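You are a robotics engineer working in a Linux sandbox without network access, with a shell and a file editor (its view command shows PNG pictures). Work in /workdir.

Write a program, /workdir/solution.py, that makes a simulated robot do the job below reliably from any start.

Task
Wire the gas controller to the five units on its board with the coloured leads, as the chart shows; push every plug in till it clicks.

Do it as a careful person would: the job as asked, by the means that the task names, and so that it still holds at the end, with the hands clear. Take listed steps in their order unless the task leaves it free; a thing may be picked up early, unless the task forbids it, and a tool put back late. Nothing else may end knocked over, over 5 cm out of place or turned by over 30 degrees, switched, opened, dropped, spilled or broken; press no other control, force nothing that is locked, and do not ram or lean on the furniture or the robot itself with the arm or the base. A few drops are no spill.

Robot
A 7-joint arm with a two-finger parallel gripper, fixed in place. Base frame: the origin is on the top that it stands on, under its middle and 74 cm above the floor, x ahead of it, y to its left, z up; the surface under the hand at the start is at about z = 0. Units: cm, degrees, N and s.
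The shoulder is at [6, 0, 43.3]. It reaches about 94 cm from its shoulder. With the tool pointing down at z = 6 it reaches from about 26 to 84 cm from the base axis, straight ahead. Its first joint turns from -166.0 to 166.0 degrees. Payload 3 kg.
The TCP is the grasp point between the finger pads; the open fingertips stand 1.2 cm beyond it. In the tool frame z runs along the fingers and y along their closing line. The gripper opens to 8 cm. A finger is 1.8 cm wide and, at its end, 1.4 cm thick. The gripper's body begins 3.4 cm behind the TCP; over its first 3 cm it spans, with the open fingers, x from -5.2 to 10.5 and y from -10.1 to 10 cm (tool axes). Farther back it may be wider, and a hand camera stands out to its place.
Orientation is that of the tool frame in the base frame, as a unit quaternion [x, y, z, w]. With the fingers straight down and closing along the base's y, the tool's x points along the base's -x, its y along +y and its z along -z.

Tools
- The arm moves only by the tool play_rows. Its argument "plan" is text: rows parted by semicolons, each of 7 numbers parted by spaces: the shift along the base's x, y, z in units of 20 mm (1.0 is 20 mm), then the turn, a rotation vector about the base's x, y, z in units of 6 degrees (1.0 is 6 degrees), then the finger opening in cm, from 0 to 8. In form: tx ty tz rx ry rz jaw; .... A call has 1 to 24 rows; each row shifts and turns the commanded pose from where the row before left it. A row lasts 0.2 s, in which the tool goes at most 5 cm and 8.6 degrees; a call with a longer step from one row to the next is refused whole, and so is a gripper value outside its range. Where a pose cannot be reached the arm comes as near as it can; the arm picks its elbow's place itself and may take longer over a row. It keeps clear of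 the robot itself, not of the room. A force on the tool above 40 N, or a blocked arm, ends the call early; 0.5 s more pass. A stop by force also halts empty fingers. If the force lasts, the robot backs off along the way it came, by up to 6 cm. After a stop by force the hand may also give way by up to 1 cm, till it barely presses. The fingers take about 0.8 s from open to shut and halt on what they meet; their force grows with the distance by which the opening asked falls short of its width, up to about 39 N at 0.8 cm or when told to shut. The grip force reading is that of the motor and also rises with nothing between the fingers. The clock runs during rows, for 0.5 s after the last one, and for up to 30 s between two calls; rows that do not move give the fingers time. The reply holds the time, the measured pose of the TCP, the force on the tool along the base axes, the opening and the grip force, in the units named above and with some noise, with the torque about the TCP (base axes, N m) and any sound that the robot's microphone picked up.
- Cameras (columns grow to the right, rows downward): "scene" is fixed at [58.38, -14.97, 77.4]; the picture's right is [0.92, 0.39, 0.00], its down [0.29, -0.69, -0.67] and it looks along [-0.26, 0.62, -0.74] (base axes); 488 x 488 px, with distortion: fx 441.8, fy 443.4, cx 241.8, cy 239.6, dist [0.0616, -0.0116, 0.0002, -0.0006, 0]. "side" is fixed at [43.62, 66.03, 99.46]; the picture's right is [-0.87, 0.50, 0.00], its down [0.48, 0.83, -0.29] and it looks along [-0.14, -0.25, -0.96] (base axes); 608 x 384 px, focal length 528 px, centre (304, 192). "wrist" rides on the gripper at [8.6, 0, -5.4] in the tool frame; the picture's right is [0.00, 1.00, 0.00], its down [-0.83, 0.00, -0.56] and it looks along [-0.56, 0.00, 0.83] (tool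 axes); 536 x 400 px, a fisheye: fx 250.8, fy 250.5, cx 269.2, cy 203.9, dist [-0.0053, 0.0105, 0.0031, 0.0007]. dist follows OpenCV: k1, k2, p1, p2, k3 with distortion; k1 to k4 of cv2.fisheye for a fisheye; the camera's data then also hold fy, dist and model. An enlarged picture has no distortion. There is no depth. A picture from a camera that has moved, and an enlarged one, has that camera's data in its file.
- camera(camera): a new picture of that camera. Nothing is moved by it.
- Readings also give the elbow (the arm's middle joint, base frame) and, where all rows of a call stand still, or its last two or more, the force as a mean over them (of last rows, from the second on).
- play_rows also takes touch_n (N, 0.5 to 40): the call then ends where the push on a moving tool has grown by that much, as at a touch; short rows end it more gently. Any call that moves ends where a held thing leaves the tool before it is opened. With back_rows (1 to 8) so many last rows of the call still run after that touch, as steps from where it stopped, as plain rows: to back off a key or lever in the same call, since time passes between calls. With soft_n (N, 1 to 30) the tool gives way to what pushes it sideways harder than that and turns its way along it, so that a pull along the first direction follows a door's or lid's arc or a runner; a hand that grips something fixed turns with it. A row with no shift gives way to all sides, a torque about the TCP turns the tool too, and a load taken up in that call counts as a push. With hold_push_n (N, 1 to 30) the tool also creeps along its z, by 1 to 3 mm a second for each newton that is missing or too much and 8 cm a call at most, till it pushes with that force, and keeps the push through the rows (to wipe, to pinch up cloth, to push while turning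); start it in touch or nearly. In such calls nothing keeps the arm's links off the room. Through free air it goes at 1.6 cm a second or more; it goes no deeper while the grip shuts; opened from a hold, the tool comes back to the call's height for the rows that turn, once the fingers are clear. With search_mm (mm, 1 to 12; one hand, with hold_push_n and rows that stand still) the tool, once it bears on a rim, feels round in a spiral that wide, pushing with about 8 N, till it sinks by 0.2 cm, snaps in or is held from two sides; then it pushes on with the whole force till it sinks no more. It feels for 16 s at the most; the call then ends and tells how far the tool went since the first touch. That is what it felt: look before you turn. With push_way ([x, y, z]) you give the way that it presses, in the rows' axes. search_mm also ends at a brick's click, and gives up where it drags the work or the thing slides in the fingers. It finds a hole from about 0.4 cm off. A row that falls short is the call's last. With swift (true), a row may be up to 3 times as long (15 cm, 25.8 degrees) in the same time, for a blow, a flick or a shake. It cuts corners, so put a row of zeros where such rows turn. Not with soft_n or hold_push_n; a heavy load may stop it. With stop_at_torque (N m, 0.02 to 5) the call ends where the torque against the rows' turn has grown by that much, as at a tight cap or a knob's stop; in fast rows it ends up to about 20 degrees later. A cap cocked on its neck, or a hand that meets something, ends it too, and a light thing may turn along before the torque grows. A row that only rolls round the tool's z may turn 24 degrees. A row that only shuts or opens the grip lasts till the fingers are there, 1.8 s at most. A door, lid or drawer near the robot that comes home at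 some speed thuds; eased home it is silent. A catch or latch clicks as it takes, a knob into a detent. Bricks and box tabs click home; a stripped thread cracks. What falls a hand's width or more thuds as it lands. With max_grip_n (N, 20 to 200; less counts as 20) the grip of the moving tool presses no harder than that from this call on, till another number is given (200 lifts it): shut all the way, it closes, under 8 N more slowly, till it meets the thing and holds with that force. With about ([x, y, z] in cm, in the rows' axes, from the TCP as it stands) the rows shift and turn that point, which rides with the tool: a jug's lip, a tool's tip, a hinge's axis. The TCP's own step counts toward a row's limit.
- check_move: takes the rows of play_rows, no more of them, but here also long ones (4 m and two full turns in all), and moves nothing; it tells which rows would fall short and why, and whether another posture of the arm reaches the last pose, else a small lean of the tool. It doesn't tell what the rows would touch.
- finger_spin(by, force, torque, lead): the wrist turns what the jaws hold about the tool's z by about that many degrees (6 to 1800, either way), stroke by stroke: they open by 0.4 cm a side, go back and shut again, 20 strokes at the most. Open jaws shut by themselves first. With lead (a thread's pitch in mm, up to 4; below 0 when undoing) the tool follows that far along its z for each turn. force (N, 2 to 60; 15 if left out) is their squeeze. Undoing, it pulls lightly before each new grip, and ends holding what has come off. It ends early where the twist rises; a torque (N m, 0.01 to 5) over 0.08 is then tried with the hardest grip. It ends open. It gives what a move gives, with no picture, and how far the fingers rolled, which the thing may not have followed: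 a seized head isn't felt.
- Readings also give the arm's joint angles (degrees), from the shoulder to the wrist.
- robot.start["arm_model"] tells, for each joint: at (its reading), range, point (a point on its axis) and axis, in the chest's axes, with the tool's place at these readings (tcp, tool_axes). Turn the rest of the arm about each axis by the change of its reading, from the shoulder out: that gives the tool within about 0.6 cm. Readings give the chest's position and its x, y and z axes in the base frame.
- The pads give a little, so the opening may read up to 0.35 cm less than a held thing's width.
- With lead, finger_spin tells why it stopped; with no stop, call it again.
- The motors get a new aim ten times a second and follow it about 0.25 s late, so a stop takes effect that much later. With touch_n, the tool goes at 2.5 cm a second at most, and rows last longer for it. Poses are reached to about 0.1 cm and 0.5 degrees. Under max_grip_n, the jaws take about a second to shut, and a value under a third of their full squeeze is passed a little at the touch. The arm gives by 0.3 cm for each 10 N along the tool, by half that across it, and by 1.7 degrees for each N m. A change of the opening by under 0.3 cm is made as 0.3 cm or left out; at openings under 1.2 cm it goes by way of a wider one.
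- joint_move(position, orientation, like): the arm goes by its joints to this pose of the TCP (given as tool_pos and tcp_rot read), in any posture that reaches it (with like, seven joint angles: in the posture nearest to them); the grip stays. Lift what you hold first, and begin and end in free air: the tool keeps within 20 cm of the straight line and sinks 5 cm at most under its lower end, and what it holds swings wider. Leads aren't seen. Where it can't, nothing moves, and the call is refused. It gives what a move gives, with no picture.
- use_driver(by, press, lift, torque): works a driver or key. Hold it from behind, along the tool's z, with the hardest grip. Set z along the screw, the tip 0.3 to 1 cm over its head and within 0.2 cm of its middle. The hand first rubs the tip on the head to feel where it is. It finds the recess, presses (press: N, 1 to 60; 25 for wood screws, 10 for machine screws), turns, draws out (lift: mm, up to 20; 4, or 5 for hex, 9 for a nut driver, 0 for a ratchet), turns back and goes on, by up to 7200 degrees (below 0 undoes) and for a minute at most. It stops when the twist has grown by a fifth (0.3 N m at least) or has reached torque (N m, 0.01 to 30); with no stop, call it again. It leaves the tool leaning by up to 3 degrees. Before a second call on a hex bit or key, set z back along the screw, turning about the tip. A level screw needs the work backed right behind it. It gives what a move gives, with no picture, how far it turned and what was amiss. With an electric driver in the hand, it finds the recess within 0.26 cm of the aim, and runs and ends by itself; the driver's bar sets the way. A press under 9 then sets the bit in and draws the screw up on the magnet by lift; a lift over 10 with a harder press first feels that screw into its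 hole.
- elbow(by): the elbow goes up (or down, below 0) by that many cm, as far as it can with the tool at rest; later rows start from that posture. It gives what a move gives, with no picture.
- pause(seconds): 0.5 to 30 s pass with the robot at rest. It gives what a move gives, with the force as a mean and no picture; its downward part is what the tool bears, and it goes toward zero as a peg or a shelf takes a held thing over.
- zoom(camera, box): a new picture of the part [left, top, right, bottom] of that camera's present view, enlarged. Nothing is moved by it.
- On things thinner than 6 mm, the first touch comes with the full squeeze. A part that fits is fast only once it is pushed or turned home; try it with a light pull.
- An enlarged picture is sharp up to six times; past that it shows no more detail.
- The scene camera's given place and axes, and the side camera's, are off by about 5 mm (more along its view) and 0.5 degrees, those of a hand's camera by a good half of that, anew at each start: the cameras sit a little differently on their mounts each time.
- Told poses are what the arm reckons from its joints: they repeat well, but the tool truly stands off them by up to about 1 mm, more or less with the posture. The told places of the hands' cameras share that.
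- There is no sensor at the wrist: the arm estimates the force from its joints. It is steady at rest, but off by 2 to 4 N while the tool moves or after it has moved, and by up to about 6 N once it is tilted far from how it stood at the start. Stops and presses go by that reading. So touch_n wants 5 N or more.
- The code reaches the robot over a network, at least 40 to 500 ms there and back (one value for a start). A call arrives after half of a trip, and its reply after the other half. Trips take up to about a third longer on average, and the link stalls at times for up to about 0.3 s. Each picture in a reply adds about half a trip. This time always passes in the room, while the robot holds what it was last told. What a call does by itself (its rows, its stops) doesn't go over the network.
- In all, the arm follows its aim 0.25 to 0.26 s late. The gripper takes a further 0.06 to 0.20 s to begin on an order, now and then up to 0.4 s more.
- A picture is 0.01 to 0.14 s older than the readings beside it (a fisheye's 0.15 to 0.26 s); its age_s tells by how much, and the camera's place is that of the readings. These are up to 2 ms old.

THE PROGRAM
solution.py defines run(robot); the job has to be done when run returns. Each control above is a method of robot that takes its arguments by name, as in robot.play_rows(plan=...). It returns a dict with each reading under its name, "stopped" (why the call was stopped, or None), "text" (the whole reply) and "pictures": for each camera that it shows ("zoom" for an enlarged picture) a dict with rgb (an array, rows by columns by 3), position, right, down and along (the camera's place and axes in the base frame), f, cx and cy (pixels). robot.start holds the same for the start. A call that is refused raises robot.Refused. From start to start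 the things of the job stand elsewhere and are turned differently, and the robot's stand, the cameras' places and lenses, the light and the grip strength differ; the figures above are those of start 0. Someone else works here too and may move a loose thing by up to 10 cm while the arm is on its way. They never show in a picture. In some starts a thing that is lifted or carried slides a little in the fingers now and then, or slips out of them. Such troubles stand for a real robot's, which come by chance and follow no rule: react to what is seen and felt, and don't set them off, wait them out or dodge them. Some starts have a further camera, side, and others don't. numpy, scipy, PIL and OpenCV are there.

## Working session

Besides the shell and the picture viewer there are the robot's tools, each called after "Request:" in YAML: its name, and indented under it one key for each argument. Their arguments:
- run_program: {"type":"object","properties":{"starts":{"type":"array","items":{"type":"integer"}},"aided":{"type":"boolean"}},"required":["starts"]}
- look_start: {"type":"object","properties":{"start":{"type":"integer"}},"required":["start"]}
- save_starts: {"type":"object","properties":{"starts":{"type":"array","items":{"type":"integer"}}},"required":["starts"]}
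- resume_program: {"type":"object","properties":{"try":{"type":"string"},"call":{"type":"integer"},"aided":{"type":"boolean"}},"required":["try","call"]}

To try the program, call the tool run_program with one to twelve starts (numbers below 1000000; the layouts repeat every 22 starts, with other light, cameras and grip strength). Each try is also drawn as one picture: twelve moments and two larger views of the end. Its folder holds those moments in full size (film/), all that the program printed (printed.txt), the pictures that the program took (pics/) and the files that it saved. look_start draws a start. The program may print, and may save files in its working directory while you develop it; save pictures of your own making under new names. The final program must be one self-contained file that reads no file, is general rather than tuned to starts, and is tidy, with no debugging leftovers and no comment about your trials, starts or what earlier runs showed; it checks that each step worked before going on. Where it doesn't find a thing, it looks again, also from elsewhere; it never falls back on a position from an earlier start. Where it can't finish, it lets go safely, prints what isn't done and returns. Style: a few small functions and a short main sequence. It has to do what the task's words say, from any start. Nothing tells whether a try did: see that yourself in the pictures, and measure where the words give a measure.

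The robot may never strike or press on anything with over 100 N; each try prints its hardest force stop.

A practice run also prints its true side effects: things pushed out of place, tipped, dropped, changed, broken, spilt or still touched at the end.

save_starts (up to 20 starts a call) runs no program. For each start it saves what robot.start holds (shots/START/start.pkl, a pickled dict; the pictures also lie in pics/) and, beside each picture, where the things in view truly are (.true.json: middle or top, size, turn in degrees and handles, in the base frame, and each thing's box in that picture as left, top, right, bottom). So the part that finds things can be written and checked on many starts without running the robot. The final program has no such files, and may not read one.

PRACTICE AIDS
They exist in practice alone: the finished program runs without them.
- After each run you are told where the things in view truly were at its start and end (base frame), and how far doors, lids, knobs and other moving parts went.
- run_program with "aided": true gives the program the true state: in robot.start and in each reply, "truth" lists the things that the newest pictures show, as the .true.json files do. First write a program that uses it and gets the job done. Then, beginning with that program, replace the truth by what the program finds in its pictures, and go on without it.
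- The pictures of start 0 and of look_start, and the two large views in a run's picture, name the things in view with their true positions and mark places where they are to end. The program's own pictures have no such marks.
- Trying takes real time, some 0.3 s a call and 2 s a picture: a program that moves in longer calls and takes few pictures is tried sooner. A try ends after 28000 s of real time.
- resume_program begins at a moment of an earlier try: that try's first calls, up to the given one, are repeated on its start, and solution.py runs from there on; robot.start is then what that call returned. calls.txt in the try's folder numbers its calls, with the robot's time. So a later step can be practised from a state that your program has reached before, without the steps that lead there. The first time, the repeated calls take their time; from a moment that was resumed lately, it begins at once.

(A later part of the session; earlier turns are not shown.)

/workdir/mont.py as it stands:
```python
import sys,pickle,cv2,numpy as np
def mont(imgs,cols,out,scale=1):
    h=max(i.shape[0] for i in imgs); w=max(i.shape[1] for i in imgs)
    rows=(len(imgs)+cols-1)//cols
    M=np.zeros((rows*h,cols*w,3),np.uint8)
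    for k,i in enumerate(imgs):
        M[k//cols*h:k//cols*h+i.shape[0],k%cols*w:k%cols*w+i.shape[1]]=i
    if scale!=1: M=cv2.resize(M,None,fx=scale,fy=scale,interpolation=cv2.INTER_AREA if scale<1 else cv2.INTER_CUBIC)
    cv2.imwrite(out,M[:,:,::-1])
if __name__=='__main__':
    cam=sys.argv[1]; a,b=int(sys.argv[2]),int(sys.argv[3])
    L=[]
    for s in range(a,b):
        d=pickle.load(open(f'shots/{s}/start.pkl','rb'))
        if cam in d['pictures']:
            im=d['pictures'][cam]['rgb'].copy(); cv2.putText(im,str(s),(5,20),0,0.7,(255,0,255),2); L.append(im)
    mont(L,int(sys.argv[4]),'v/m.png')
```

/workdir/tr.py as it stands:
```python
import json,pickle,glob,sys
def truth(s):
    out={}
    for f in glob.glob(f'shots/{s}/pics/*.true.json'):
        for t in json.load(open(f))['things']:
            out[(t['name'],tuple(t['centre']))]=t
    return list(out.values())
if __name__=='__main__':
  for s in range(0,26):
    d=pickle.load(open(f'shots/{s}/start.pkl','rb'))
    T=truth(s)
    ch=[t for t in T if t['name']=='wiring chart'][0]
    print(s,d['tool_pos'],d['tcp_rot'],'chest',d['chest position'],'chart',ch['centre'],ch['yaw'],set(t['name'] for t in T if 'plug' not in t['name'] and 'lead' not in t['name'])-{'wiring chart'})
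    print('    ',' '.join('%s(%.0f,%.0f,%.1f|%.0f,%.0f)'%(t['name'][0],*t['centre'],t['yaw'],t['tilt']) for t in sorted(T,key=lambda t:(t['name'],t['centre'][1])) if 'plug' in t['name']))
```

```bash
cd /workdir; sed -i "s/ch=\[t for t in T if t\['name'\]=='wiring chart'\]\[0\]/ch=([t for t in T if t['name']=='wiring chart']+[dict(centre=None,yaw=None)])[0]/" tr.py; python3 tr.py | tail -44; python3 - <<'E'
import pickle,numpy as np
for s in range(40):
    d=pickle.load(open(f'shots/{s}/start.pkl','rb'))
    w=d['pictures']['wrist']; sc=d['pictures']['scene']
    from scipy.spatial.transform import Rotation as R
    r=R.from_quat(d['tcp_rot'])
    print(s,w['rgb'].shape,w['f'],w.get('model'),r.inv().apply(w['position']-d['tool_pos']).round(1),r.inv().apply(w['along']).round(2),sc['rgb'].shape,sc['position'],sc['f'],sc.get('model'),list(d['pictures']))
E
```

```text
4 [19.1, -39.37, 30.34] [0.002, 1.0, 0.001, 0.001] chest [-0.01, 0.02, 43.31] chart None None set()
     b(60,-28,0.8|-110,89) b(13,-19,0.8|77,90) g(19,-44,0.8|91,90) g(66,-44,0.8|-89,90) r(74,-27,0.8|-104,88) r(27,-24,0.8|81,90) w(80,-26,0.8|-96,90) w(33,-23,0.8|99,90) y(71,-37,0.8|-99,90) y(24,-29,0.8|80,90)
5 [24.43, 32.45, 37.65] [0.001, 1.0, 0.0, 0.0] chest [0.0, -0.01, 43.32] chart None None set()
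     b(23,19,0.8|177,90) b(26,67,0.8|-3,90) g(45,12,0.8|-178,90) g(43,60,0.8|2,90) r(31,24,0.8|177,90) r(33,71,0.8|-3,90) w(34,16,0.8|179,90) w(35,64,0.8|-1,90) y(38,22,0.8|179,90) y(39,69,0.8|-1,90)
6 [17.72, 45.15, 32.95] [0.0, 1.0, 0.0, 0.0] chest [-0.0, 0.01, 43.32] chart [-7.0, 51.2, 13.3] 89.0 set()
     b(43,37,0.8|-117,91) b(25,76,0.8|-3,90) g(46,25,0.8|-168,90) g(44,73,0.8|-3,90) r(21,21,0.8|175,90) r(30,68,0.8|-7,90) w(27,13,0.8|-152,90) w(23,58,0.9|25,87) y(41,17,0.8|-175,90) y(39,65,0.8|3,90)
7 [16.56, -40.33, 33.96] [0.0, 1.0, -0.002, 0.002] chest [-0.0, -0.01, 43.29] chart None None set()
     b(78,-24,0.8|-91,90) b(30,-24,0.8|89,90) g(68,-43,0.8|-95,90) g(20,-39,0.8|87,90) r(28,-29,0.8|90,90) r(76,-29,0.8|-90,90) w(35,-35,0.8|91,90) w(83,-34,0.8|-89,90) y(30,-44,0.8|76,90) y(75,-36,0.8|-88,90)
8 [-0.93, 43.42, 33.63] [-0.001, 1.0, 0.0, 0.001] chest [-0.02, 0.03, 43.3] chart [-4.2, 45.2, 13.3] 87.0 set()
     b(23,22,0.8|176,90) b(23,70,0.8|0,90) g(25,20,0.8|136,90) g(40,64,0.8|-9,90) r(30,30,0.8|179,90) r(35,77,0.8|-7,90) w(35,10,0.8|-177,90) w(30,58,0.8|8,90) y(40,28,0.8|177,90) y(42,75,0.8|0,90)
9 [34.44, 34.51, 35.32] [0.0, 1.0, -0.001, -0.001] chest [-0.0, 0.0, 43.29] chart None None set()
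     b(26,30,0.8|-179,90) b(28,78,0.8|0,90) g(40,30,0.8|-173,90) g(34,77,0.8|7,90) r(24,19,0.8|-178,90) r(26,67,0.8|-9,90) w(37,16,0.8|-177,90) w(30,63,0.8|15,89) y(28,22,0.8|174,90) y(33,70,0.8|-6,90)
10 [45.18, 17.71, 35.48] [0.001, 1.0, 0.0, 0.0] chest [-0.0, -0.0, 43.28] chart None None set()
     b(23,22,0.8|-177,90) b(25,69,0.8|15,90) g(36,12,0.8|173,90) g(42,59,0.8|-7,90) r(29,24,0.8|177,90) r(32,72,0.8|-3,90) w(27,12,0.8|178,90) w(23,59,0.8|11,90) y(39,19,0.8|173,90) y(45,66,0.8|-7,90)
11 [37.03, 36.47, 32.8] [0.0, 1.0, 0.0, 0.0] chest [0.0, 0.01, 43.3] chart None None set()
     b(24,24,0.8|-179,90) b(24,72,0.8|1,90) g(42,26,0.8|176,90) g(45,74,0.8|-10,90) r(28,30,0.8|173,90) r(34,78,0.8|-10,90) w(34,13,0.8|-178,90) w(32,61,0.8|0,90) y(40,20,0.8|177,90) y(48,67,0.8|-22,90)
12 [40.63, 13.82, 34.17] [0.0, 1.0, 0.0, -0.001] chest [-0.0, -0.01, 43.31] chart None None set()
     b(25,23,0.8|179,90) b(25,71,0.8|-1,90) g(32,7,0.8|170,90) g(39,54,0.8|-6,90) r(33,21,0.8|-164,89) r(36,67,0.8|-32,88) w(30,15,0.8|-179,90) w(35,62,0.8|-2,89) y(38,34,0.8|-174,88) y(27,80,0.8|10,90)
13 [50.6, 22.06, 34.58] [0.0, 1.0, 0.0, 0.0] chest [-0.0, 0.0, 43.28] chart None None set()
     b(25,21,0.8|179,90) b(26,69,0.8|-1,90) g(41,16,0.8|172,90) g(47,64,0.8|-8,90) r(30,30,0.8|-178,90) r(29,78,0.8|2,90) w(34,9,0.8|177,90) w(35,56,0.8|16,90) y(31,18,0.9|-170,83) y(39,64,0.8|-12,90)
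14 [-6.43, 40.53, 36.24] [0.0, 1.0, 0.0, 0.0] chest [-0.0, 0.0, 43.28] chart [-6.2, 53.2, 13.3] 86.0 set()
     b(25,20,0.8|180,90) b(25,68,0.8|0,90) g(47,21,0.8|-176,90) g(44,69,0.8|4,90) r(28,20,0.8|176,90) r(32,68,0.8|-4,90) w(30,11,0.8|175,90) w(34,58,0.8|-5,90) y(40,17,0.8|-178,90) y(38,64,0.8|2,90)
15 [36.11, 42.67, 26.78] [0.0, 1.0, 0.0, 0.0] chest [-0.02, 0.02, 43.3] chart None None set()
     b(24,21,0.8|179,90) b(25,69,0.8|-1,90) g(31,9,0.8|166,90) g(42,55,0.8|-14,90) r(29,31,0.8|173,90) r(35,78,0.8|-6,90) w(31,16,0.8|177,90) w(33,64,0.8|-2,90) y(28,24,0.8|156,88) y(37,70,0.8|-8,90)
16 [50.42, 24.23, 30.43] [0.001, 1.0, 0.0, -0.001] chest [0.02, 0.01, 43.31] chart None None set()
     b(25,17,0.8|-179,90) b(24,65,0.8|1,90) g(45,17,0.8|177,90) g(47,65,0.8|-3,90) r(34,20,0.8|163,90) r(29,65,0.8|-7,90) w(28,11,0.8|172,90) w(35,58,0.8|-8,90) y(40,17,0.8|-177,90) y(37,65,0.8|3,90)
17 [48.82, 27.44, 31.58] [0.001, 1.0, 0.0, 0.0] chest [0.0, 0.0, 43.29] chart None None set()
     b(23,16,0.8|177,90) b(25,63,0.8|-3,90) g(47,14,0.8|-177,90) g(44,62,0.8|3,90) r(32,18,0.8|-177,90) r(31,66,0.8|4,90) w(39,10,0.8|-171,90) w(24,53,1.0|41,88) y(42,15,0.8|-174,90) y(37,63,0.8|6,90)
18 [23.81, 44.69, 35.59] [0.0, 1.0, 0.0, 0.0] chest [-0.01, 0.01, 43.31] chart [-4.9, 53.8, 13.3] 92.0 set()
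     b(22,31,0.9|94,90) b(25,79,0.9|37,90) g(43,21,0.8|176,90) g(47,69,0.8|-4,90) r(29,25,0.8|-178,90) r(27,73,0.8|2,90) w(34,17,0.8|178,90) w(36,65,0.8|-2,90) y(24,11,0.8|-177,90) y(26,59,1.1|-7,90)
19 [34.25, 30.99, 37.76] [0.003, 1.0, 0.0, 0.001] chest [0.01, -0.0, 43.29] chart None None set()
     b(26,16,0.8|-167,89) b(28,62,0.8|-9,90) g(42,31,0.8|-173,90) g(34,78,0.8|8,90) r(32,22,0.8|-179,90) r(31,70,0.8|0,90) w(20,8,0.8|167,90) w(32,54,0.8|-14,90) y(39,22,0.8|-179,90) y(39,70,0.8|6,90)
20 [25.5, -43.42, 35.25] [0.001, 1.0, 0.0, 0.0] chest [0.0, -0.0, 43.29] chart None None set()
     b(65,-28,0.9|-57,86) b(22,-25,0.8|90,90) g(31,-40,0.8|86,88) g(78,-38,0.8|-86,90) r(75,-26,0.8|-92,90) r(28,-23,0.8|70,88) w(64,-33,0.8|-93,90) w(16,-30,0.8|86,90) y(13,-44,0.8|98,90) y(60,-37,0.8|-82,90)
21 [51.32, 22.38, 30.14] [0.0, 1.0, 0.0, 0.0] chest [0.02, 0.01, 43.31] chart None None set()
     b(25,13,0.8|-178,90) b(23,61,0.8|4,90) g(43,21,0.8|173,90) g(49,68,0.8|-7,90) r(30,29,0.8|178,89) r(30,77,0.8|0,90) w(34,6,0.8|-168,90) w(22,52,0.8|14,88) y(27,15,0.8|156,89) y(32,62,0.8|-1,90)
22 [52.1, 19.8, 33.59] [0.001, 1.0, 0.0, -0.001] chest [0.01, -0.01, 43.3] chart None None set()
     b(27,17,0.8|-173,89) b(24,65,0.8|0,90) g(38,10,0.8|172,90) g(44,58,0.8|-8,90) r(32,21,0.8|179,90) r(33,69,0.8|-1,90) w(21,7,0.8|173,90) w(33,53,0.8|-15,90) y(36,18,0.8|177,90) y(38,66,0.8|-3,90)
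23 [46.01, 15.53, 36.74] [0.0, 1.0, 0.0, 0.001] chest [-0.02, 0.01, 43.29] chart None None set()
     b(26,20,0.8|-180,90) b(26,68,0.8|0,90) g(44,28,0.8|-160,90) g(34,75,0.8|13,90) r(30,21,0.8|179,90) r(30,69,0.8|0,90) w(36,16,0.8|-179,90) w(32,64,0.8|12,90) y(37,27,0.8|157,89) y(45,73,0.8|2,90)
24 [47.69, 9.06, 30.26] [0.001, 1.0, 0.0, 0.0] chest [0.0, -0.01, 43.31] chart None None set()
     b(21,11,0.8|174,90) b(26,58,0.8|4,90) g(43,20,0.8|179,90) g(44,68,0.8|-1,90) r(24,27,0.8|176,90) r(24,75,0.8|0,90) w(32,9,0.8|-180,90) w(32,56,0.8|0,90) y(37,16,0.8|176,90) y(40,64,0.8|-4,90)
25 [33.7, 35.73, 34.22] [0.001, 1.0, 0.001, 0.0] chest [-0.01, 0.0, 43.31] chart None None set()
     b(24,21,0.8|179,90) b(25,69,0.8|-1,90) g(43,7,0.8|-177,90) g(40,55,0.8|3,90) r(30,27,0.8|179,90) r(31,75,0.8|-1,90) w(34,16,0.8|-179,90) w(34,64,0.8|1,90) y(37,23,0.8|176,90) y(40,71,0.8|-4,90)
0 (400, 536, 3) 250.8 fisheye [ 8.6 -0.1 -5.6] [-0.56  0.    0.83] (488, 488, 3) [ 58.38 -14.97  77.4 ] 441.8 radial ['scene', 'wrist', 'side']
1 (400, 536, 3) 250.8 fisheye [ 8.6 -0.  -5.6] [-0.56  0.    0.83] (488, 488, 3) [69.1   1.16 77.19] 491.0 radial ['scene', 'wrist', 'side']
2 (400, 536, 3) 250.8 fisheye [ 8.6 -0.1 -5.6] [-0.56  0.    0.83] (488, 488, 3) [84.69 96.16 63.66] 494.8 radial ['scene', 'wrist', 'side']
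3 (400, 536, 3) 250.8 fisheye [ 8.6 -0.1 -5.6] [-0.56 -0.    0.83] (488, 488, 3) [ 73.46 -21.49  61.93] 476.7 radial ['scene', 'wrist', 'side']
4 (400, 536, 3) 250.8 fisheye [ 8.6 -0.1 -5.6] [-0.56 -0.    0.83] (488, 488, 3) [ 99.18 -60.02  85.79] 514.8 radial ['scene', 'wrist', 'side']
5 (400, 536, 3) 250.8 fisheye [ 8.6 -0.1 -5.6] [-0.56  0.    0.83] (488, 488, 3) [ 60.2  101.37  79.83] 432.5 radial ['scene', 'wrist', 'side']
6 (400, 536, 3) 250.8 fisheye [ 8.6 -0.1 -5.6] [-0.56 -0.    0.83] (488, 488, 3) [72.13  2.14 84.5 ] 577.9 radial ['scene', 'wrist', 'side']
7 (400, 536, 3) 250.8 fisheye [ 8.6 -0.1 -5.6] [-0.56  0.    0.83] (488, 488, 3) [151.55 -58.69  76.54] 652.0 radial ['scene', 'wrist', 'side']
8 (400, 536, 3) 250.8 fisheye [ 8.6 -0.1 -5.6] [-0.56  0.    0.83] (488, 488, 3) [ 67.54 -16.5   68.22] 474.3 radial ['scene', 'wrist', 'side']
9 (400, 536, 3) 250.8 fisheye [ 8.6 -0.1 -5.6] [-0.56 -0.    0.83] (488, 488, 3) [ 55.73 114.56  66.72] 427.5 radial ['scene', 'wrist', 'side']
10 (400, 536, 3) 250.8 fisheye [ 8.6 -0.1 -5.6] [-0.56  0.    0.83] (488, 488, 3) [60.6  99.28 83.21] 436.6 radial ['scene', 'wrist', 'side']
11 (400, 536, 3) 250.8 fisheye [ 8.6 -0.1 -5.6] [-0.56  0.    0.83] (488, 488, 3) [ 78.13 -40.64  92.37] 652.0 radial ['scene', 'wrist', 'side']
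12 (400, 536, 3) 250.8 fisheye [ 8.6 -0.1 -5.6] [-0.56 -0.    0.83] (488, 488, 3) [ 38.57 107.42  80.56] 454.7 radial ['scene', 'wrist', 'side']
13 (400, 536, 3) 250.8 fisheye [ 8.6 -0.  -5.6] [-0.56  0.    0.83] (488, 488, 3) [70.86 82.31 87.97] 508.9 radial ['scene', 'wrist', 'side']
14 (400, 536, 3) 250.8 fisheye [ 8.6 -0.1 -5.6] [-0.56 -0.    0.83] (488, 488, 3) [ 64.93 130.91  92.09] 607.8 radial ['scene', 'wrist', 'side']
15 (400, 536, 3) 250.8 fisheye [ 8.6 -0.1 -5.6] [-0.56  0.    0.83] (488, 488, 3) [ 78.75 109.42 110.7 ] 652.0 radial ['scene', 'wrist', 'side']
16 (400, 536, 3) 250.8 fisheye [ 8.6 -0.1 -5.6] [-0.56 -0.    0.83] (488, 488, 3) [ 39.36 116.99  60.56] 429.7 radial ['scene', 'wrist', 'side']
17 (400, 536, 3) 250.8 fisheye [ 8.6 -0.1 -5.6] [-0.56  0.    0.83] (488, 488, 3) [86.64 96.13 60.08] 472.3 radial ['scene', 'wrist', 'side']
18 (400, 536, 3) 250.8 fisheye [ 8.6 -0.  -5.6] [-0.56 -0.    0.83] (488, 488, 3) [56.57 -2.56 88.88] 527.8 radial ['scene', 'wrist', 'side']
19 (400, 536, 3) 250.8 fisheye [ 8.6 -0.1 -5.6] [-0.56  0.    0.83] (488, 488, 3) [ 86.31 117.3  103.42] 652.0 radial ['scene', 'wrist', 'side']
20 (400, 536, 3) 250.8 fisheye [ 8.6 -0.1 -5.6] [-0.56  0.    0.83] (488, 488, 3) [ 92.34 -74.69  78.84] 492.9 radial ['scene', 'wrist', 'side']
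21 (400, 536, 3) 250.8 fisheye [ 8.6 -0.1 -5.6] [-0.56 -0.    0.83] (488, 488, 3) [ 77.25 114.36 107.26] 652.0 radial ['scene', 'wrist', 'side']
22 (400, 536, 3) 250.8 fisheye [ 8.6 -0.1 -5.5] [-0.56  0.    0.83] (488, 488, 3) [ 85.59 112.59 103.8 ] 652.0 radial ['scene', 'wrist', 'side']
23 (400, 536, 3) 250.8 fisheye [ 8.6 -0.1 -5.6] [-0.56 -0.    0.83] (488, 488, 3) [ 40.53 118.25  59.93] 445.3 radial ['scene', 'wrist', 'side']
24 (400, 536, 3) 250.8 fisheye [ 8.6 -0.1 -5.6] [-0.56 -0.    0.83] (488, 488, 3) [45.23 92.8  88.04] 440.1 radial ['scene', 'wrist', 'side']
25 (400, 536, 3) 250.8 fisheye [ 8.6 -0.1 -5.6] [-0.56  0.    0.83] (488, 488, 3) [61.95 86.28 88.13] 459.2 radial ['scene', 'wrist', 'side']
26 (400, 536, 3) 250.8 fisheye [ 8.6 -0.1 -5.6] [-0.56  0.    0.83] (488, 488, 3) [ 81.84 -74.57  90.25] 564.4 radial ['scene', 'wrist', 'side']
27 (400, 536, 3) 250.8 fisheye [ 8.6 -0.1 -5.6] [-0.56  0.    0.83] (488, 488, 3) [ 45.28 118.28  63.29] 417.4 radial ['scene', 'wrist', 'side']
28 (400, 536, 3) 250.8 fisheye [ 8.6 -0.1 -5.6] [-0.56  0.    0.83] (488, 488, 3) [ 59.16 -43.72  98.94] 652.0 radial ['scene', 'wrist', 'side']
29 (400, 536, 3) 250.8 fisheye [ 8.6 -0.1 -5.6] [-0.56  0.    0.83] (488, 488, 3) [122.73 -48.12  59.14] 440.4 radial ['scene', 'wrist', 'side']
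30 (400, 536, 3) 250.8 fisheye [ 8.6 -0.1 -5.6] [-0.56  0.    0.83] (488, 488, 3) [ 57.16 114.16  61.21] 457.8 radial ['scene', 'wrist', 'side']
31 (400, 536, 3) 250.8 fisheye [ 8.6 -0.1 -5.6] [-0.56 -0.    0.83] (488, 488, 3) [73.06 92.22 80.76] 477.7 radial ['scene', 'wrist', 'side']
32 (400, 536, 3) 250.8 fisheye [ 8.6 -0.1 -5.6] [-0.56  0.    0.83] (488, 488, 3) [ 46.95 115.7   68.82] 421.1 radial ['scene', 'wrist', 'side']
33 (400, 536, 3) 250.8 fisheye [ 8.6 -0.1 -5.6] [-0.56  0.    0.83] (488, 488, 3) [74.61 89.45 81.88] 474.4 radial ['scene', 'wrist', 'side']
34 (400, 536, 3) 250.8 fisheye [ 8.6 -0.1 -5.6] [-0.56  0.    0.83] (488, 488, 3) [ 45.69 120.75  61.33] 442.1 radial ['scene', 'wrist', 'side']
35 (400, 536, 3) 250.8 fisheye [ 8.6 -0.1 -5.6] [-0.56 -0.    0.83] (488, 488, 3) [77.15 89.03 79.73] 494.1 radial ['scene', 'wrist', 'side']
36 (400, 536, 3) 250.8 fisheye [ 8.6 -0.1 -5.6] [-0.56  0.    0.83] (488, 488, 3) [80.91 89.76 74.68] 479.7 radial ['scene', 'wrist', 'side']
37 (400, 536, 3) 250.8 fisheye [ 8.6 -0.1 -5.6] [-0.56  0.    0.83] (488, 488, 3) [ 61.65 -13.94  76.06] 463.9 radial ['scene', 'wrist', 'side']
38 (400, 536, 3) 250.8 fisheye [ 8.6 -0.  -5.6] [-0.56 -0.    0.83] (488, 488, 3) [62.   84.91 88.64] 476.0 radial ['scene', 'wrist', 'side']
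39 (400, 536, 3) 250.8 fisheye [ 8.6 -0.1 -5.6] [-0.56  0.    0.83] (488, 488, 3) [78.89 86.45 77.41] 490.8 radial ['scene', 'wrist', 'side']
```

```bash
cd /workdir; cat > explib.py <<'E'
import numpy as np, pickle, cv2
from scipy.spatial.transform import Rotation as Rot
class Arm:
    def __init__(s, robot):
        s.r=robot; s.last=robot.start; s.jaw=8.0; s.n=0
    @property
    def p(s): return np.array(s.last['tool_pos'],float)
    @property
    def R(s): return Rot.from_quat(s.last['tcp_rot'])
    def rows(s,rows,**k):
        s.last=s.r.play_rows(plan='; '.join(' '.join('%.4f'%v for v in r) for r in rows),**k); return s.last
    def go(s,p,R=None,jaw=None,step=4.0,turn=8.0,**k):
        if jaw is not None: s.jaw=jaw
        d=np.array(p,float)-s.p; w=np.zeros(3) if R is None else np.degrees((R*s.R.inv()).as_rotvec())
        n=int(max(1,np.ceil(np.linalg.norm(d)/step),np.ceil(np.linalg.norm(w)/turn)))
        row=list(d/n/2)+list(w/n/6)+[s.jaw]
        while n>0:
            m=min(n,24); n-=m; s.rows([row]*m,**k)
            if s.last['stopped']: print('STOP',s.last['stopped']); break
        return s.last
    def save(s,name,rep,cam):
        pic=dict(rep['pictures'][cam]); pic['tool_pos']=s.last['tool_pos']; pic['tcp_rot']=s.last['tcp_rot']
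        pickle.dump(pic,open(name+'.pkl','wb')); cv2.imwrite(name+'.png',pic['rgb'][:,:,::-1]); return pic
    def cam(s,name,c='wrist'): return s.save(name,s.r.camera(camera=c),c)
    def zoom(s,name,box,c='wrist'): return s.save(name,s.r.zoom(camera=c,box=[int(v) for v in box]),'zoom')
def down(yaw,tilt=0):
    "tool x points along yaw; tilt>0 leans the top of the tool toward tool -x"
    return Rot.from_euler('z',yaw,degrees=True)*Rot.from_euler('x',180,degrees=True)*Rot.from_euler('y',tilt,degrees=True)
E
cat explib.py > solution.py; cat >> solution.py <<'E'
def run(robot):
    a=Arm(robot)
    a.go([30,45,35]); print(a.last['text']); print(a.last.keys(), a.last['pictures'].keys())
    a.go([30,45,30],down(90)); a.go([30,45,25],down(0)); print(a.last['text'])
    a.cam('w0'); z=a.zoom('z0',[134,100,402,300]); print({k:(v if k!='rgb' else v.shape) for k,v in z.items()})
    for i,y in enumerate([45,64,24]):
        a.go([27,y,10],down(0)); print(a.last['text'])
        a.cam('w%d'%(i+1)); z=a.zoom('z%d'%(i+1),[134,150,402,350]); print({k:(v if k!='rgb' else v.shape) for k,v in z.items()})
    r=robot.zoom(camera='wrist',box=[224,170,314,237]); print(r['text']); print({k:(v if k!='rgb' else v.shape) for k,v in r['pictures']['zoom'].items()})
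    r=robot.zoom(camera='wrist',box=[224,170,314,260]); print({k:(v if k!='rgb' else v.shape) for k,v in r['pictures']['zoom'].items()})
    r=robot.zoom(camera='wrist',box=[0,0,536,400]); print({k:(v if k!='rgb' else v.shape) for k,v in r['pictures']['zoom'].items()})
    a.go([30,45,25])
E
```

```text
(no output)
```

Request:
run_program:
  starts: [0]
  aided: true

```text
start 0: the program ran to its end; ended at 18 s after 18 calls; force stops 0; side effects: none; picture: runs/004_start0/film.png
truly, at the start (base frame, cm): white lead middle [26.8, 30.2, 0.3]; white plug middle [20.9, 7.3, 0.8], turned 173.0 degrees; white plug middle [33.0, 53.0, 0.8], turned -15.0 degrees; green lead middle [41.1, 33.9, 0.3]; green plug middle [37.8, 10.3, 0.8], turned 172.0 degrees; green plug middle [44.5, 57.6, 0.8], turned -8.0 degrees; blue lead middle [24.3, 40.7, 0.4]; blue plug middle [26.7, 17.0, 0.8], turned -173.0 degrees; blue plug middle [23.6, 64.6, 0.8], turned 0.0 degrees; red lead middle [32.2, 44.8, 0.3]; red plug middle [31.9, 20.9, 0.8], turned 179.0 degrees; red plug middle [32.6, 68.7, 0.8], turned -1.0 degrees; yellow lead middle [37.3, 42.3, 0.3]; yellow plug middle [36.1, 18.4, 0.8], turned 177.0 degrees; yellow plug middle [38.4, 66.2, 0.8], turned -3.0 degrees; wiring chart middle [-5.7, 48.9, 13.3], turned 92.0 degrees
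truly, at the end (base frame, cm): white lead middle [26.8, 30.2, 0.3]; white plug middle [20.9, 7.3, 0.8], turned 173.0 degrees; white plug middle [33.0, 53.0, 0.8], turned -15.0 degrees; green lead middle [41.1, 33.9, 0.3]; green plug middle [37.8, 10.3, 0.8], turned 172.0 degrees; green plug middle [44.5, 57.6, 0.8], turned -8.0 degrees; blue lead middle [24.3, 40.7, 0.4]; blue plug middle [26.7, 17.0, 0.8], turned -173.0 degrees; blue plug middle [23.6, 64.6, 0.8], turned 0.0 degrees; red lead middle [32.2, 44.8, 0.3]; red plug middle [31.9, 20.9, 0.8], turned 179.0 degrees; red plug middle [32.6, 68.7, 0.8], turned -1.0 degrees; yellow lead middle [37.3, 42.3, 0.3]; yellow plug middle [36.1, 18.4, 0.8], turned 177.0 degrees; yellow plug middle [38.4, 66.2, 0.8], turned -3.0 degrees; wiring chart middle [-5.7, 48.9, 13.3], turned 92.0 degrees
.001, -0.001]
ft_force: [0.3, -0.4, -0.4]
torque: [0.11, -0.01, 0.15]
finger_gap: 8.0
finger_force: 0.1
joint angles: [-37.0, -33.5, 96.7, 131.3, 43.3, 53.3, 118.7]
elbow: [-3.7, 17.49, 69.11]
out of reach, approached as far as the arm can: row 1 (row 1: the arm would meet the robot's body; short by 2.3 cm and 8.0 degrees)
joints allow a turn about the tool's z of: [0.0, -350.0]
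chest position: [-0.01, 0.01, 43.27]
chest axes: [[1.0, 0.0, 0.0], [0.0, 1.0, 0.0], [0.0, 0.0, 1.0]]
{'position': array([29.61, 53.55, 35.8 ]), 'right': array([ 0.9988,  0.0487, -0.0014]), 'down': array([ 0.0412, -0.8267,  0.5611]), 'along': array([ 0.0261, -0.5605, -0.8278]), 'f': 393.4, 'cx': 270.8, 'cy': 169.1, 'age_s': 0.169, 'rgb': (536, 536, 3), 'tool_pos': [30.09, 44.97, 30.21], 'tcp_rot': [0.69, 0.724, -0.001, -0.001]}
time: 14.7
tool_pos: [30.09, 44.97, 30.21]
tcp_rot: [0.69, 0.724, -0.001, -0.001]
ft_force: [0.4, -0.4, -0.4]
torque: [0.13, 0.02, 0.16]
finger_gap: 8.0
finger_force: 0.0
joint angles: [-37.0, -33.5, 96.7, 131.3, 43.3, 53.3, 118.7]
elbow: [-3.7, 17.49, 69.11]
out of reach, approached as far as the arm can: row 1 (row 1: the arm would meet the robot's body; short by 2.4 cm and 8.0 degrees)
joints allow a turn about the tool's z of: [0.0, -350.0]
chest position: [-0.01, 0.01, 43.27]
chest axes: [[1.0, 0.0, 0.0], [0.0, 1.0, 0.0], [0.0, 0.0, 1.0]]
{'position': array([29.61, 53.55, 35.8 ]), 'right': array([ 0.9988,  0.0488, -0.0014]), 'down': array([ 0.0412, -0.8267,  0.5611]), 'along': array([ 0.0262, -0.5605, -0.8278]), 'f': 393.4, 'cx': 270.8, 'cy': 169.1, 'age_s': 0.176, 'rgb': (536, 536, 3), 'tool_pos': [30.09, 44.97, 30.21], 'tcp_rot': [0.69, 0.724, -0.001, -0.001]}
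5.85 times; it has an f, cx and cy of its own
{'position': array([29.61, 53.55, 35.8 ]), 'right': array([ 0.9988,  0.0487, -0.0014]), 'down': array([ 0.0412, -0.8268,  0.5611]), 'along': array([ 0.0261, -0.5605, -0.8278]), 'f': 1468.2, 'cx': 269.0, 'cy': 270.4, 'age_s': 0.173, 'rgb': (536, 536, 3)}
{'position': array([29.61, 53.55, 35.8 ]), 'right': array([ 0.9988,  0.0488, -0.0014]), 'down': array([ 0.0412, -0.8268,  0.5611]), 'along': array([ 0.0262, -0.5605, -0.8278]), 'f': 1451.9, 'cx': 268.9, 'cy': 200.8, 'age_s': 0.159, 'rgb': (536, 536, 3)}
{'position': array([29.61, 53.55, 35.8 ]), 'right': array([ 0.9988,  0.0487, -0.0014]), 'down': array([ 0.0412, -0.8268,  0.5611]), 'along': array([ 0.0261, -0.5605, -0.8278]), 'f': 124.9, 'cx': 267.8, 'cy': 267.8, 'age_s': 0.166, 'rgb': (536, 536, 3)}
```

```bash
cd /workdir; cat explib.py > solution.py; cat >> solution.py <<'E'
def run(robot):
    a=Arm(robot)
    a.go([30,45,35],down(225)); print(a.last['joint angles'])
    a.go([30,45,30],down(300)); a.go([30,45,25],down(0)); print(a.last['joint angles'])
    a.cam('w0'); z=a.zoom('z0',[134,100,402,300])
    for i,y in enumerate([45,64,24]):
        a.go([26,y,10],down(0)); print(a.last['text'])
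        a.cam('w%d'%(i+1)); z=a.zoom('z%d'%(i+1),[169,150,369,350])
    a.go([33,20,6],down(0)); a.cam('w4'); a.zoom('z4',[169,170,369,370])
    a.go([30,45,25])
E
```

```text
(no output)
```

Request:
run_program:
  starts: [0]

```text
start 0: the program ran to its end; ended at 21 s after 18 calls; force stops 0; side effects: none; picture: runs/005_start0/film.png
truly, at the start (base frame, cm): white lead middle [26.8, 30.2, 0.3]; white plug middle [20.9, 7.3, 0.8], turned 173.0 degrees; white plug middle [33.0, 53.0, 0.8], turned -15.0 degrees; green lead middle [41.1, 33.9, 0.3]; green plug middle [37.8, 10.3, 0.8], turned 172.0 degrees; green plug middle [44.5, 57.6, 0.8], turned -8.0 degrees; blue lead middle [24.3, 40.7, 0.4]; blue plug middle [26.7, 17.0, 0.8], turned -173.0 degrees; blue plug middle [23.6, 64.6, 0.8], turned 0.0 degrees; red lead middle [32.2, 44.8, 0.3]; red plug middle [31.9, 20.9, 0.8], turned 179.0 degrees; red plug middle [32.6, 68.7, 0.8], turned -1.0 degrees; yellow lead middle [37.3, 42.3, 0.3]; yellow plug middle [36.1, 18.4, 0.8], turned 177.0 degrees; yellow plug middle [38.4, 66.2, 0.8], turned -3.0 degrees; wiring chart middle [-5.7, 48.9, 13.3], turned 92.0 degrees
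truly, at the end (base frame, cm): white lead middle [26.8, 30.2, 0.3]; white plug middle [20.9, 7.3, 0.8], turned 173.0 degrees; white plug middle [33.0, 53.0, 0.8], turned -15.0 degrees; green lead middle [41.1, 33.9, 0.3]; green plug middle [37.8, 10.3, 0.8], turned 172.0 degrees; green plug middle [44.5, 57.6, 0.8], turned -8.0 degrees; blue lead middle [24.3, 40.7, 0.4]; blue plug middle [26.7, 17.0, 0.8], turned -173.0 degrees; blue plug middle [23.6, 64.6, 0.8], turned 0.0 degrees; red lead middle [32.2, 44.8, 0.3]; red plug middle [31.9, 20.9, 0.8], turned 179.0 degrees; red plug middle [32.6, 68.7, 0.8], turned -1.0 degrees; yellow lead middle [37.3, 42.3, 0.3]; yellow plug middle [36.1, 18.4, 0.8], turned 177.0 degrees; yellow plug middle [38.4, 66.2, 0.8], turned -3.0 degrees; wiring chart middle [-5.7, 48.9, 13.3], turned 92.0 degrees
[41.6, -0.6, 20.2, 132.2, 0.4, 48.3, 16.5]
[34.9, 11.6, 26.5, 135.2, -8.8, 34.9, -111.6]
time: 10.1
tool_pos: [26.02, 45.01, 9.98]
tcp_rot: [1.0, -0.001, -0.001, -0.002]
ft_force: [-0.1, -0.9, 0.4]
torque: [0.28, 0.02, -0.02]
finger_gap: 8.0
finger_force: 0.1
joint angles: [49.3, 32.4, 12.6, 134.2, -25.6, 15.3, -95.2]
elbow: [20.1, 19.21, 65.69]
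joints allow a turn about the tool's z of: [280.0, -140.0]
chest position: [-0.01, 0.01, 43.27]
chest axes: [[1.0, 0.0, 0.0], [0.0, 1.0, 0.0], [0.0, 0.0, 1.0]]
time: 12.5
tool_pos: [26.03, 64.0, 9.99]
tcp_rot: [1.0, 0.0, 0.002, 0.001]
ft_force: [-0.4, -1.5, 0.5]
torque: [0.19, 0.04, 0.09]
finger_gap: 8.0
finger_force: 0.0
joint angles: [58.6, 51.4, 15.3, 94.5, -20.5, 36.9, -95.1]
elbow: [19.61, 26.39, 56.8]
joints allow a turn about the tool's z of: [250.0, -130.0]
chest position: [-0.01, 0.01, 43.27]
chest axes: [[1.0, 0.0, 0.0], [0.0, 1.0, 0.0], [0.0, 0.0, 1.0]]
time: 16.1
tool_pos: [25.97, 23.97, 10.03]
tcp_rot: [1.0, 0.0, 0.002, -0.002]
ft_force: [-0.2, -0.2, 0.3]
torque: [0.12, -0.01, 0.11]
finger_gap: 8.0
finger_force: 0.0
joint angles: [53.0, 22.2, -12.7, 163.3, -42.5, -7.1, -96.5]
elbow: [19.09, 14.4, 69.5]
joints allow a turn about the tool's z of: [310.0, -140.0]
chest position: [-0.01, 0.01, 43.27]
chest axes: [[1.0, 0.0, 0.0], [0.0, 1.0, 0.0], [0.0, 0.0, 1.0]]
```

```bash
cd /workdir; ls runs/005_start0 runs/005_start0/pics; cat runs/005_start0/calls.txt | cut -c1-150; cat > mm.py <<'E'
import sys,cv2,numpy as np
from mont import mont
# usage: mm.py cols scale files...
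L=[]
for f in sys.argv[3:]:
    im=cv2.imread(f)[:,:,::-1].copy(); cv2.putText(im,f.split('/')[-1][:-4],(5,16),0,0.55,(255,0,255),2); L.append(im)
mont(L,int(sys.argv[1]),'v/m.png',float(sys.argv[2]))
E
cd runs/005_start0; D=$PWD; cd ../..; python3 mm.py 3 1 $D/w0.png $D/w1.png $D/w4.png $D/z1.png $D/z2.png $D/z3.png
```

```text
runs/005_start0:
calls.txt
film
film.png
pics
printed.txt
solution.py
w0.pkl
w0.png
w1.pkl
w1.png
w2.pkl
w2.png
w3.pkl
w3.png
w4.pkl
w4.png
z0.pkl
z0.png
z1.pkl
z1.png
z2.pkl
z2.png
z3.pkl
z3.png
z4.pkl
z4.png

runs/005_start0/pics:
000_scene.json
000_scene.png
000_side.json
000_side.png
000_wrist.json
000_wrist.png
005_wrist.json
005_wrist.png
006_zoom.json
006_zoom.png
008_wrist.json
008_wrist.png
009_zoom.json
009_zoom.png
012_wrist.json
012_wrist.png
013_zoom.json
013_zoom.png
016_wrist.json
016_wrist.png
017_zoom.json
017_zoom.png
019_wrist.json
019_wrist.png
020_zoom.json
020_zoom.png
1 2.8 s play_rows
2 5.6 s play_rows
3 7.9 s play_rows
4 8.1 s camera
5 8.4 s zoom
6 10.1 s play_rows
7 10.3 s camera
8 10.7 s zoom
9 12.5 s play_rows
10 12.7 s camera
11 13.1 s zoom
12 16.1 s play_rows
13 16.3 s camera
14 16.6 s zoom
15 18.0 s play_rows
16 18.3 s camera
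17 18.6 s zoom
18 21.1 s play_rows
```

View /workdir/v/m.png

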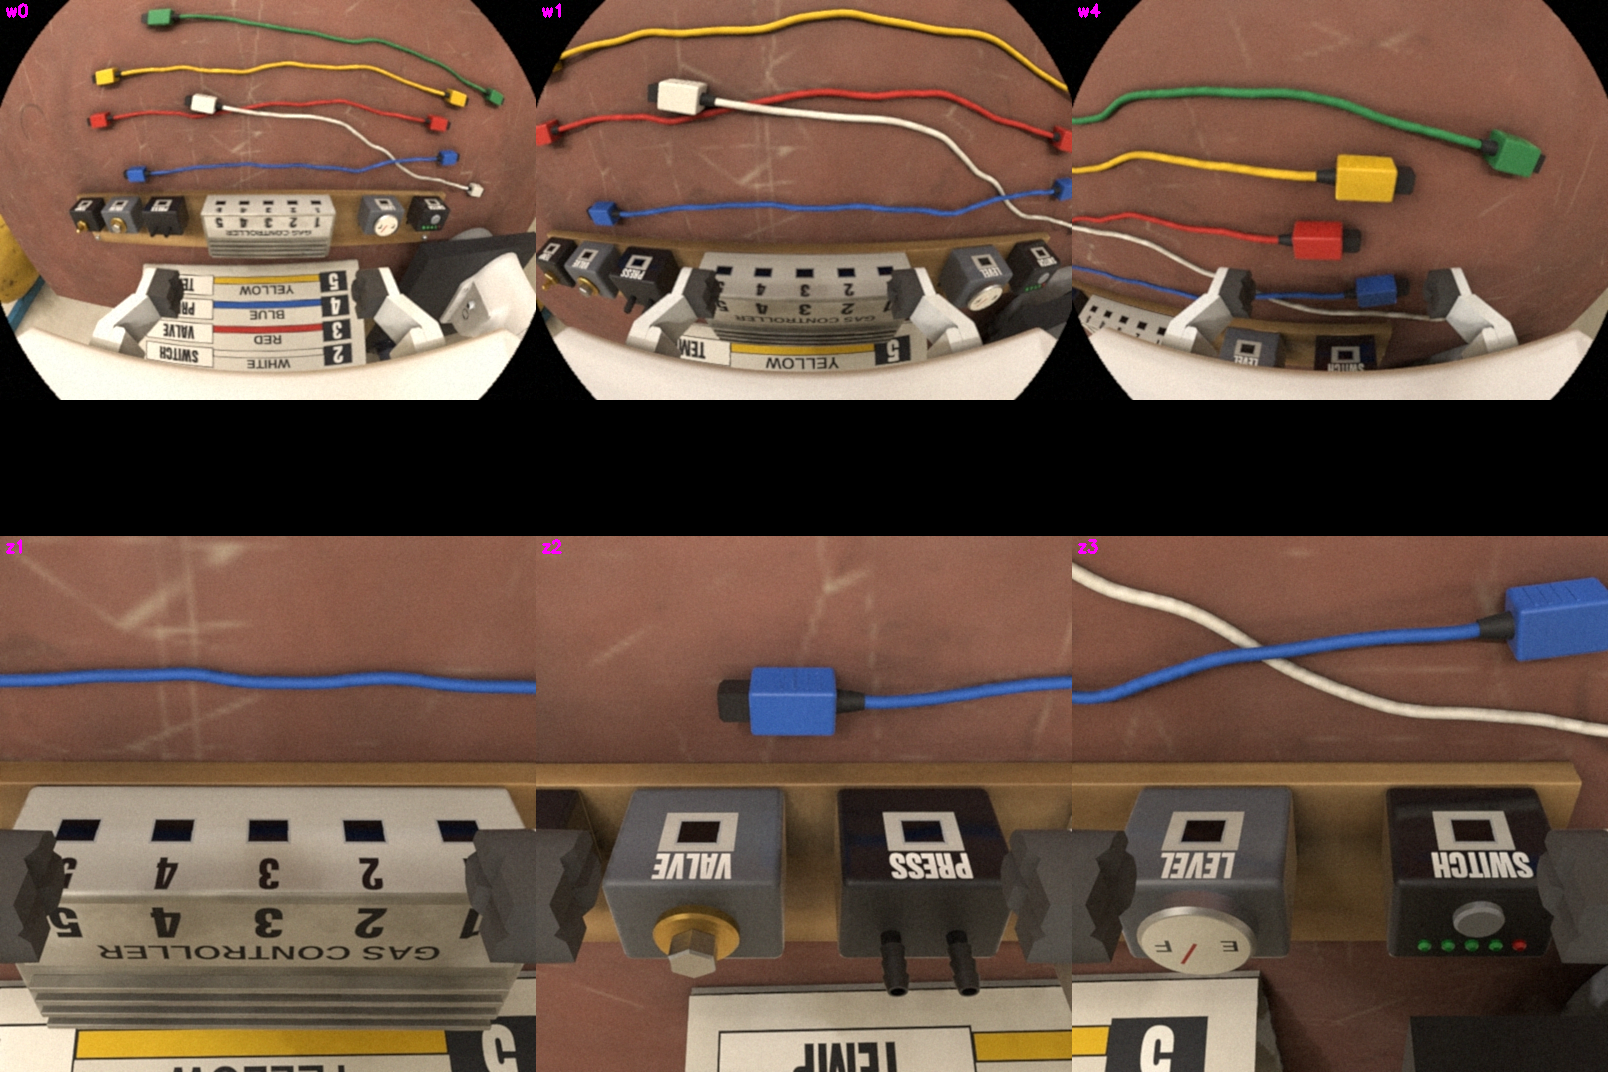

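```bash
cd /workdir; cat >> explib.py <<'E'
def proj(pic,P):
    P=np.atleast_2d(np.asarray(P,float))-pic['position']
    c=P@np.array([pic['right'],pic['down'],pic['along']]).T
    fy=pic.get('fy',pic['f']); m=pic.get('model')
    if m=='fisheye':
        r=np.hypot(c[:,0],c[:,1])+1e-9; t=np.arctan2(r,c[:,2]); k=pic['dist']
        td=t*(1+k[0]*t**2+k[1]*t**4+k[2]*t**6+k[3]*t**8); x=c[:,0]*td/r; y=c[:,1]*td/r
    else:
        x=c[:,0]/c[:,2]; y=c[:,1]/c[:,2]
        if m=='radial':
            k1,k2,p1,p2,k3=pic['dist']; r2=x*x+y*y; g=1+k1*r2+k2*r2**2+k3*r2**3
            x,y=x*g+2*p1*x*y+p2*(r2+2*x*x), y*g+p1*(r2+2*y*y)+2*p2*x*y
    return np.c_[pic['f']*x+pic['cx'],fy*y+pic['cy']]
def zoom_at(a,name,P,half):
    w=dict(a.r.start['pictures']['wrist']); R0=Rot.from_quat(a.r.start['tcp_rot']); T=a.R*R0.inv()
    w['position']=a.p+T.apply(w['position']-a.r.start['tool_pos'])
    for k in('right','down','along'): w[k]=T.apply(w[k])
    u,v=proj(w,P)[0]
    return a.zoom(name,[u-half,v-half,u+half,v+half])
E
cat explib.py > solution.py; cat >> solution.py <<'E'
def run(robot):
    a=Arm(robot)
    a.go([30,45,35],down(225))
    a.go([30,45,30],down(300)); a.go([30,45,25],down(0))
    for i,y in enumerate([18,26,38,42,46,59,67,75]):
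        a.go([24,y,9],down(0,-10)); zoom_at(a,'a%d'%i,[19,y,3.5],55)
        a.go([23,y,17],down(0,0)); zoom_at(a,'b%d'%i,[19,y,3.5],46)
    P=np.array([44.5,57.6,0.8])
    for i,(yaw,d) in enumerate([(82,5),(40,5),(0,5),(-60,5),(0,-5)]):
        R=down(yaw); a.go(P+[0,0,8],R); a.go(P+[0,0,2.5]+R.apply([d,0,0]),R); zoom_at(a,'p%d'%i,P,46)
    a.go([40,55,25])
E
```

```text
(no output)
```

Request:
run_program:
  starts: [0]

```text
start 0: the program ran to its end; ended at 62 s after 51 calls; force stops 0; side effects: none; picture: runs/006_start0/film.png
truly, at the start (base frame, cm): white lead middle [26.8, 30.2, 0.3]; white plug middle [20.9, 7.3, 0.8], turned 173.0 degrees; white plug middle [33.0, 53.0, 0.8], turned -15.0 degrees; green lead middle [41.1, 33.9, 0.3]; green plug middle [37.8, 10.3, 0.8], turned 172.0 degrees; green plug middle [44.5, 57.6, 0.8], turned -8.0 degrees; blue lead middle [24.3, 40.7, 0.4]; blue plug middle [26.7, 17.0, 0.8], turned -173.0 degrees; blue plug middle [23.6, 64.6, 0.8], turned 0.0 degrees; red lead middle [32.2, 44.8, 0.3]; red plug middle [31.9, 20.9, 0.8], turned 179.0 degrees; red plug middle [32.6, 68.7, 0.8], turned -1.0 degrees; yellow lead middle [37.3, 42.3, 0.3]; yellow plug middle [36.1, 18.4, 0.8], turned 177.0 degrees; yellow plug middle [38.4, 66.2, 0.8], turned -3.0 degrees; wiring chart middle [-5.7, 48.9, 13.3], turned 92.0 degrees
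truly, at the end (base frame, cm): white lead middle [26.8, 30.2, 0.3]; white plug middle [20.9, 7.3, 0.8], turned 173.0 degrees; white plug middle [33.0, 53.0, 0.8], turned -15.0 degrees; green lead middle [41.1, 33.9, 0.3]; green plug middle [37.8, 10.3, 0.8], turned 172.0 degrees; green plug middle [44.5, 57.6, 0.8], turned -8.0 degrees; blue lead middle [24.3, 40.7, 0.4]; blue plug middle [26.7, 17.0, 0.8], turned -173.0 degrees; blue plug middle [23.6, 64.6, 0.8], turned 0.0 degrees; red lead middle [32.2, 44.8, 0.3]; red plug middle [31.9, 20.9, 0.8], turned 179.0 degrees; red plug middle [32.6, 68.7, 0.8], turned -1.0 degrees; yellow lead middle [37.3, 42.3, 0.3]; yellow plug middle [36.1, 18.4, 0.8], turned 177.0 degrees; yellow plug middle [38.4, 66.2, 0.8], turned -3.0 degrees
```

```bash
cd /workdir; D=runs/006_start0; python3 mm.py 3 1 $D/p[0-4].png $D/a0.png $D/a3.png $D/a7.png $D/b7.png
```

```text
(no output)
```

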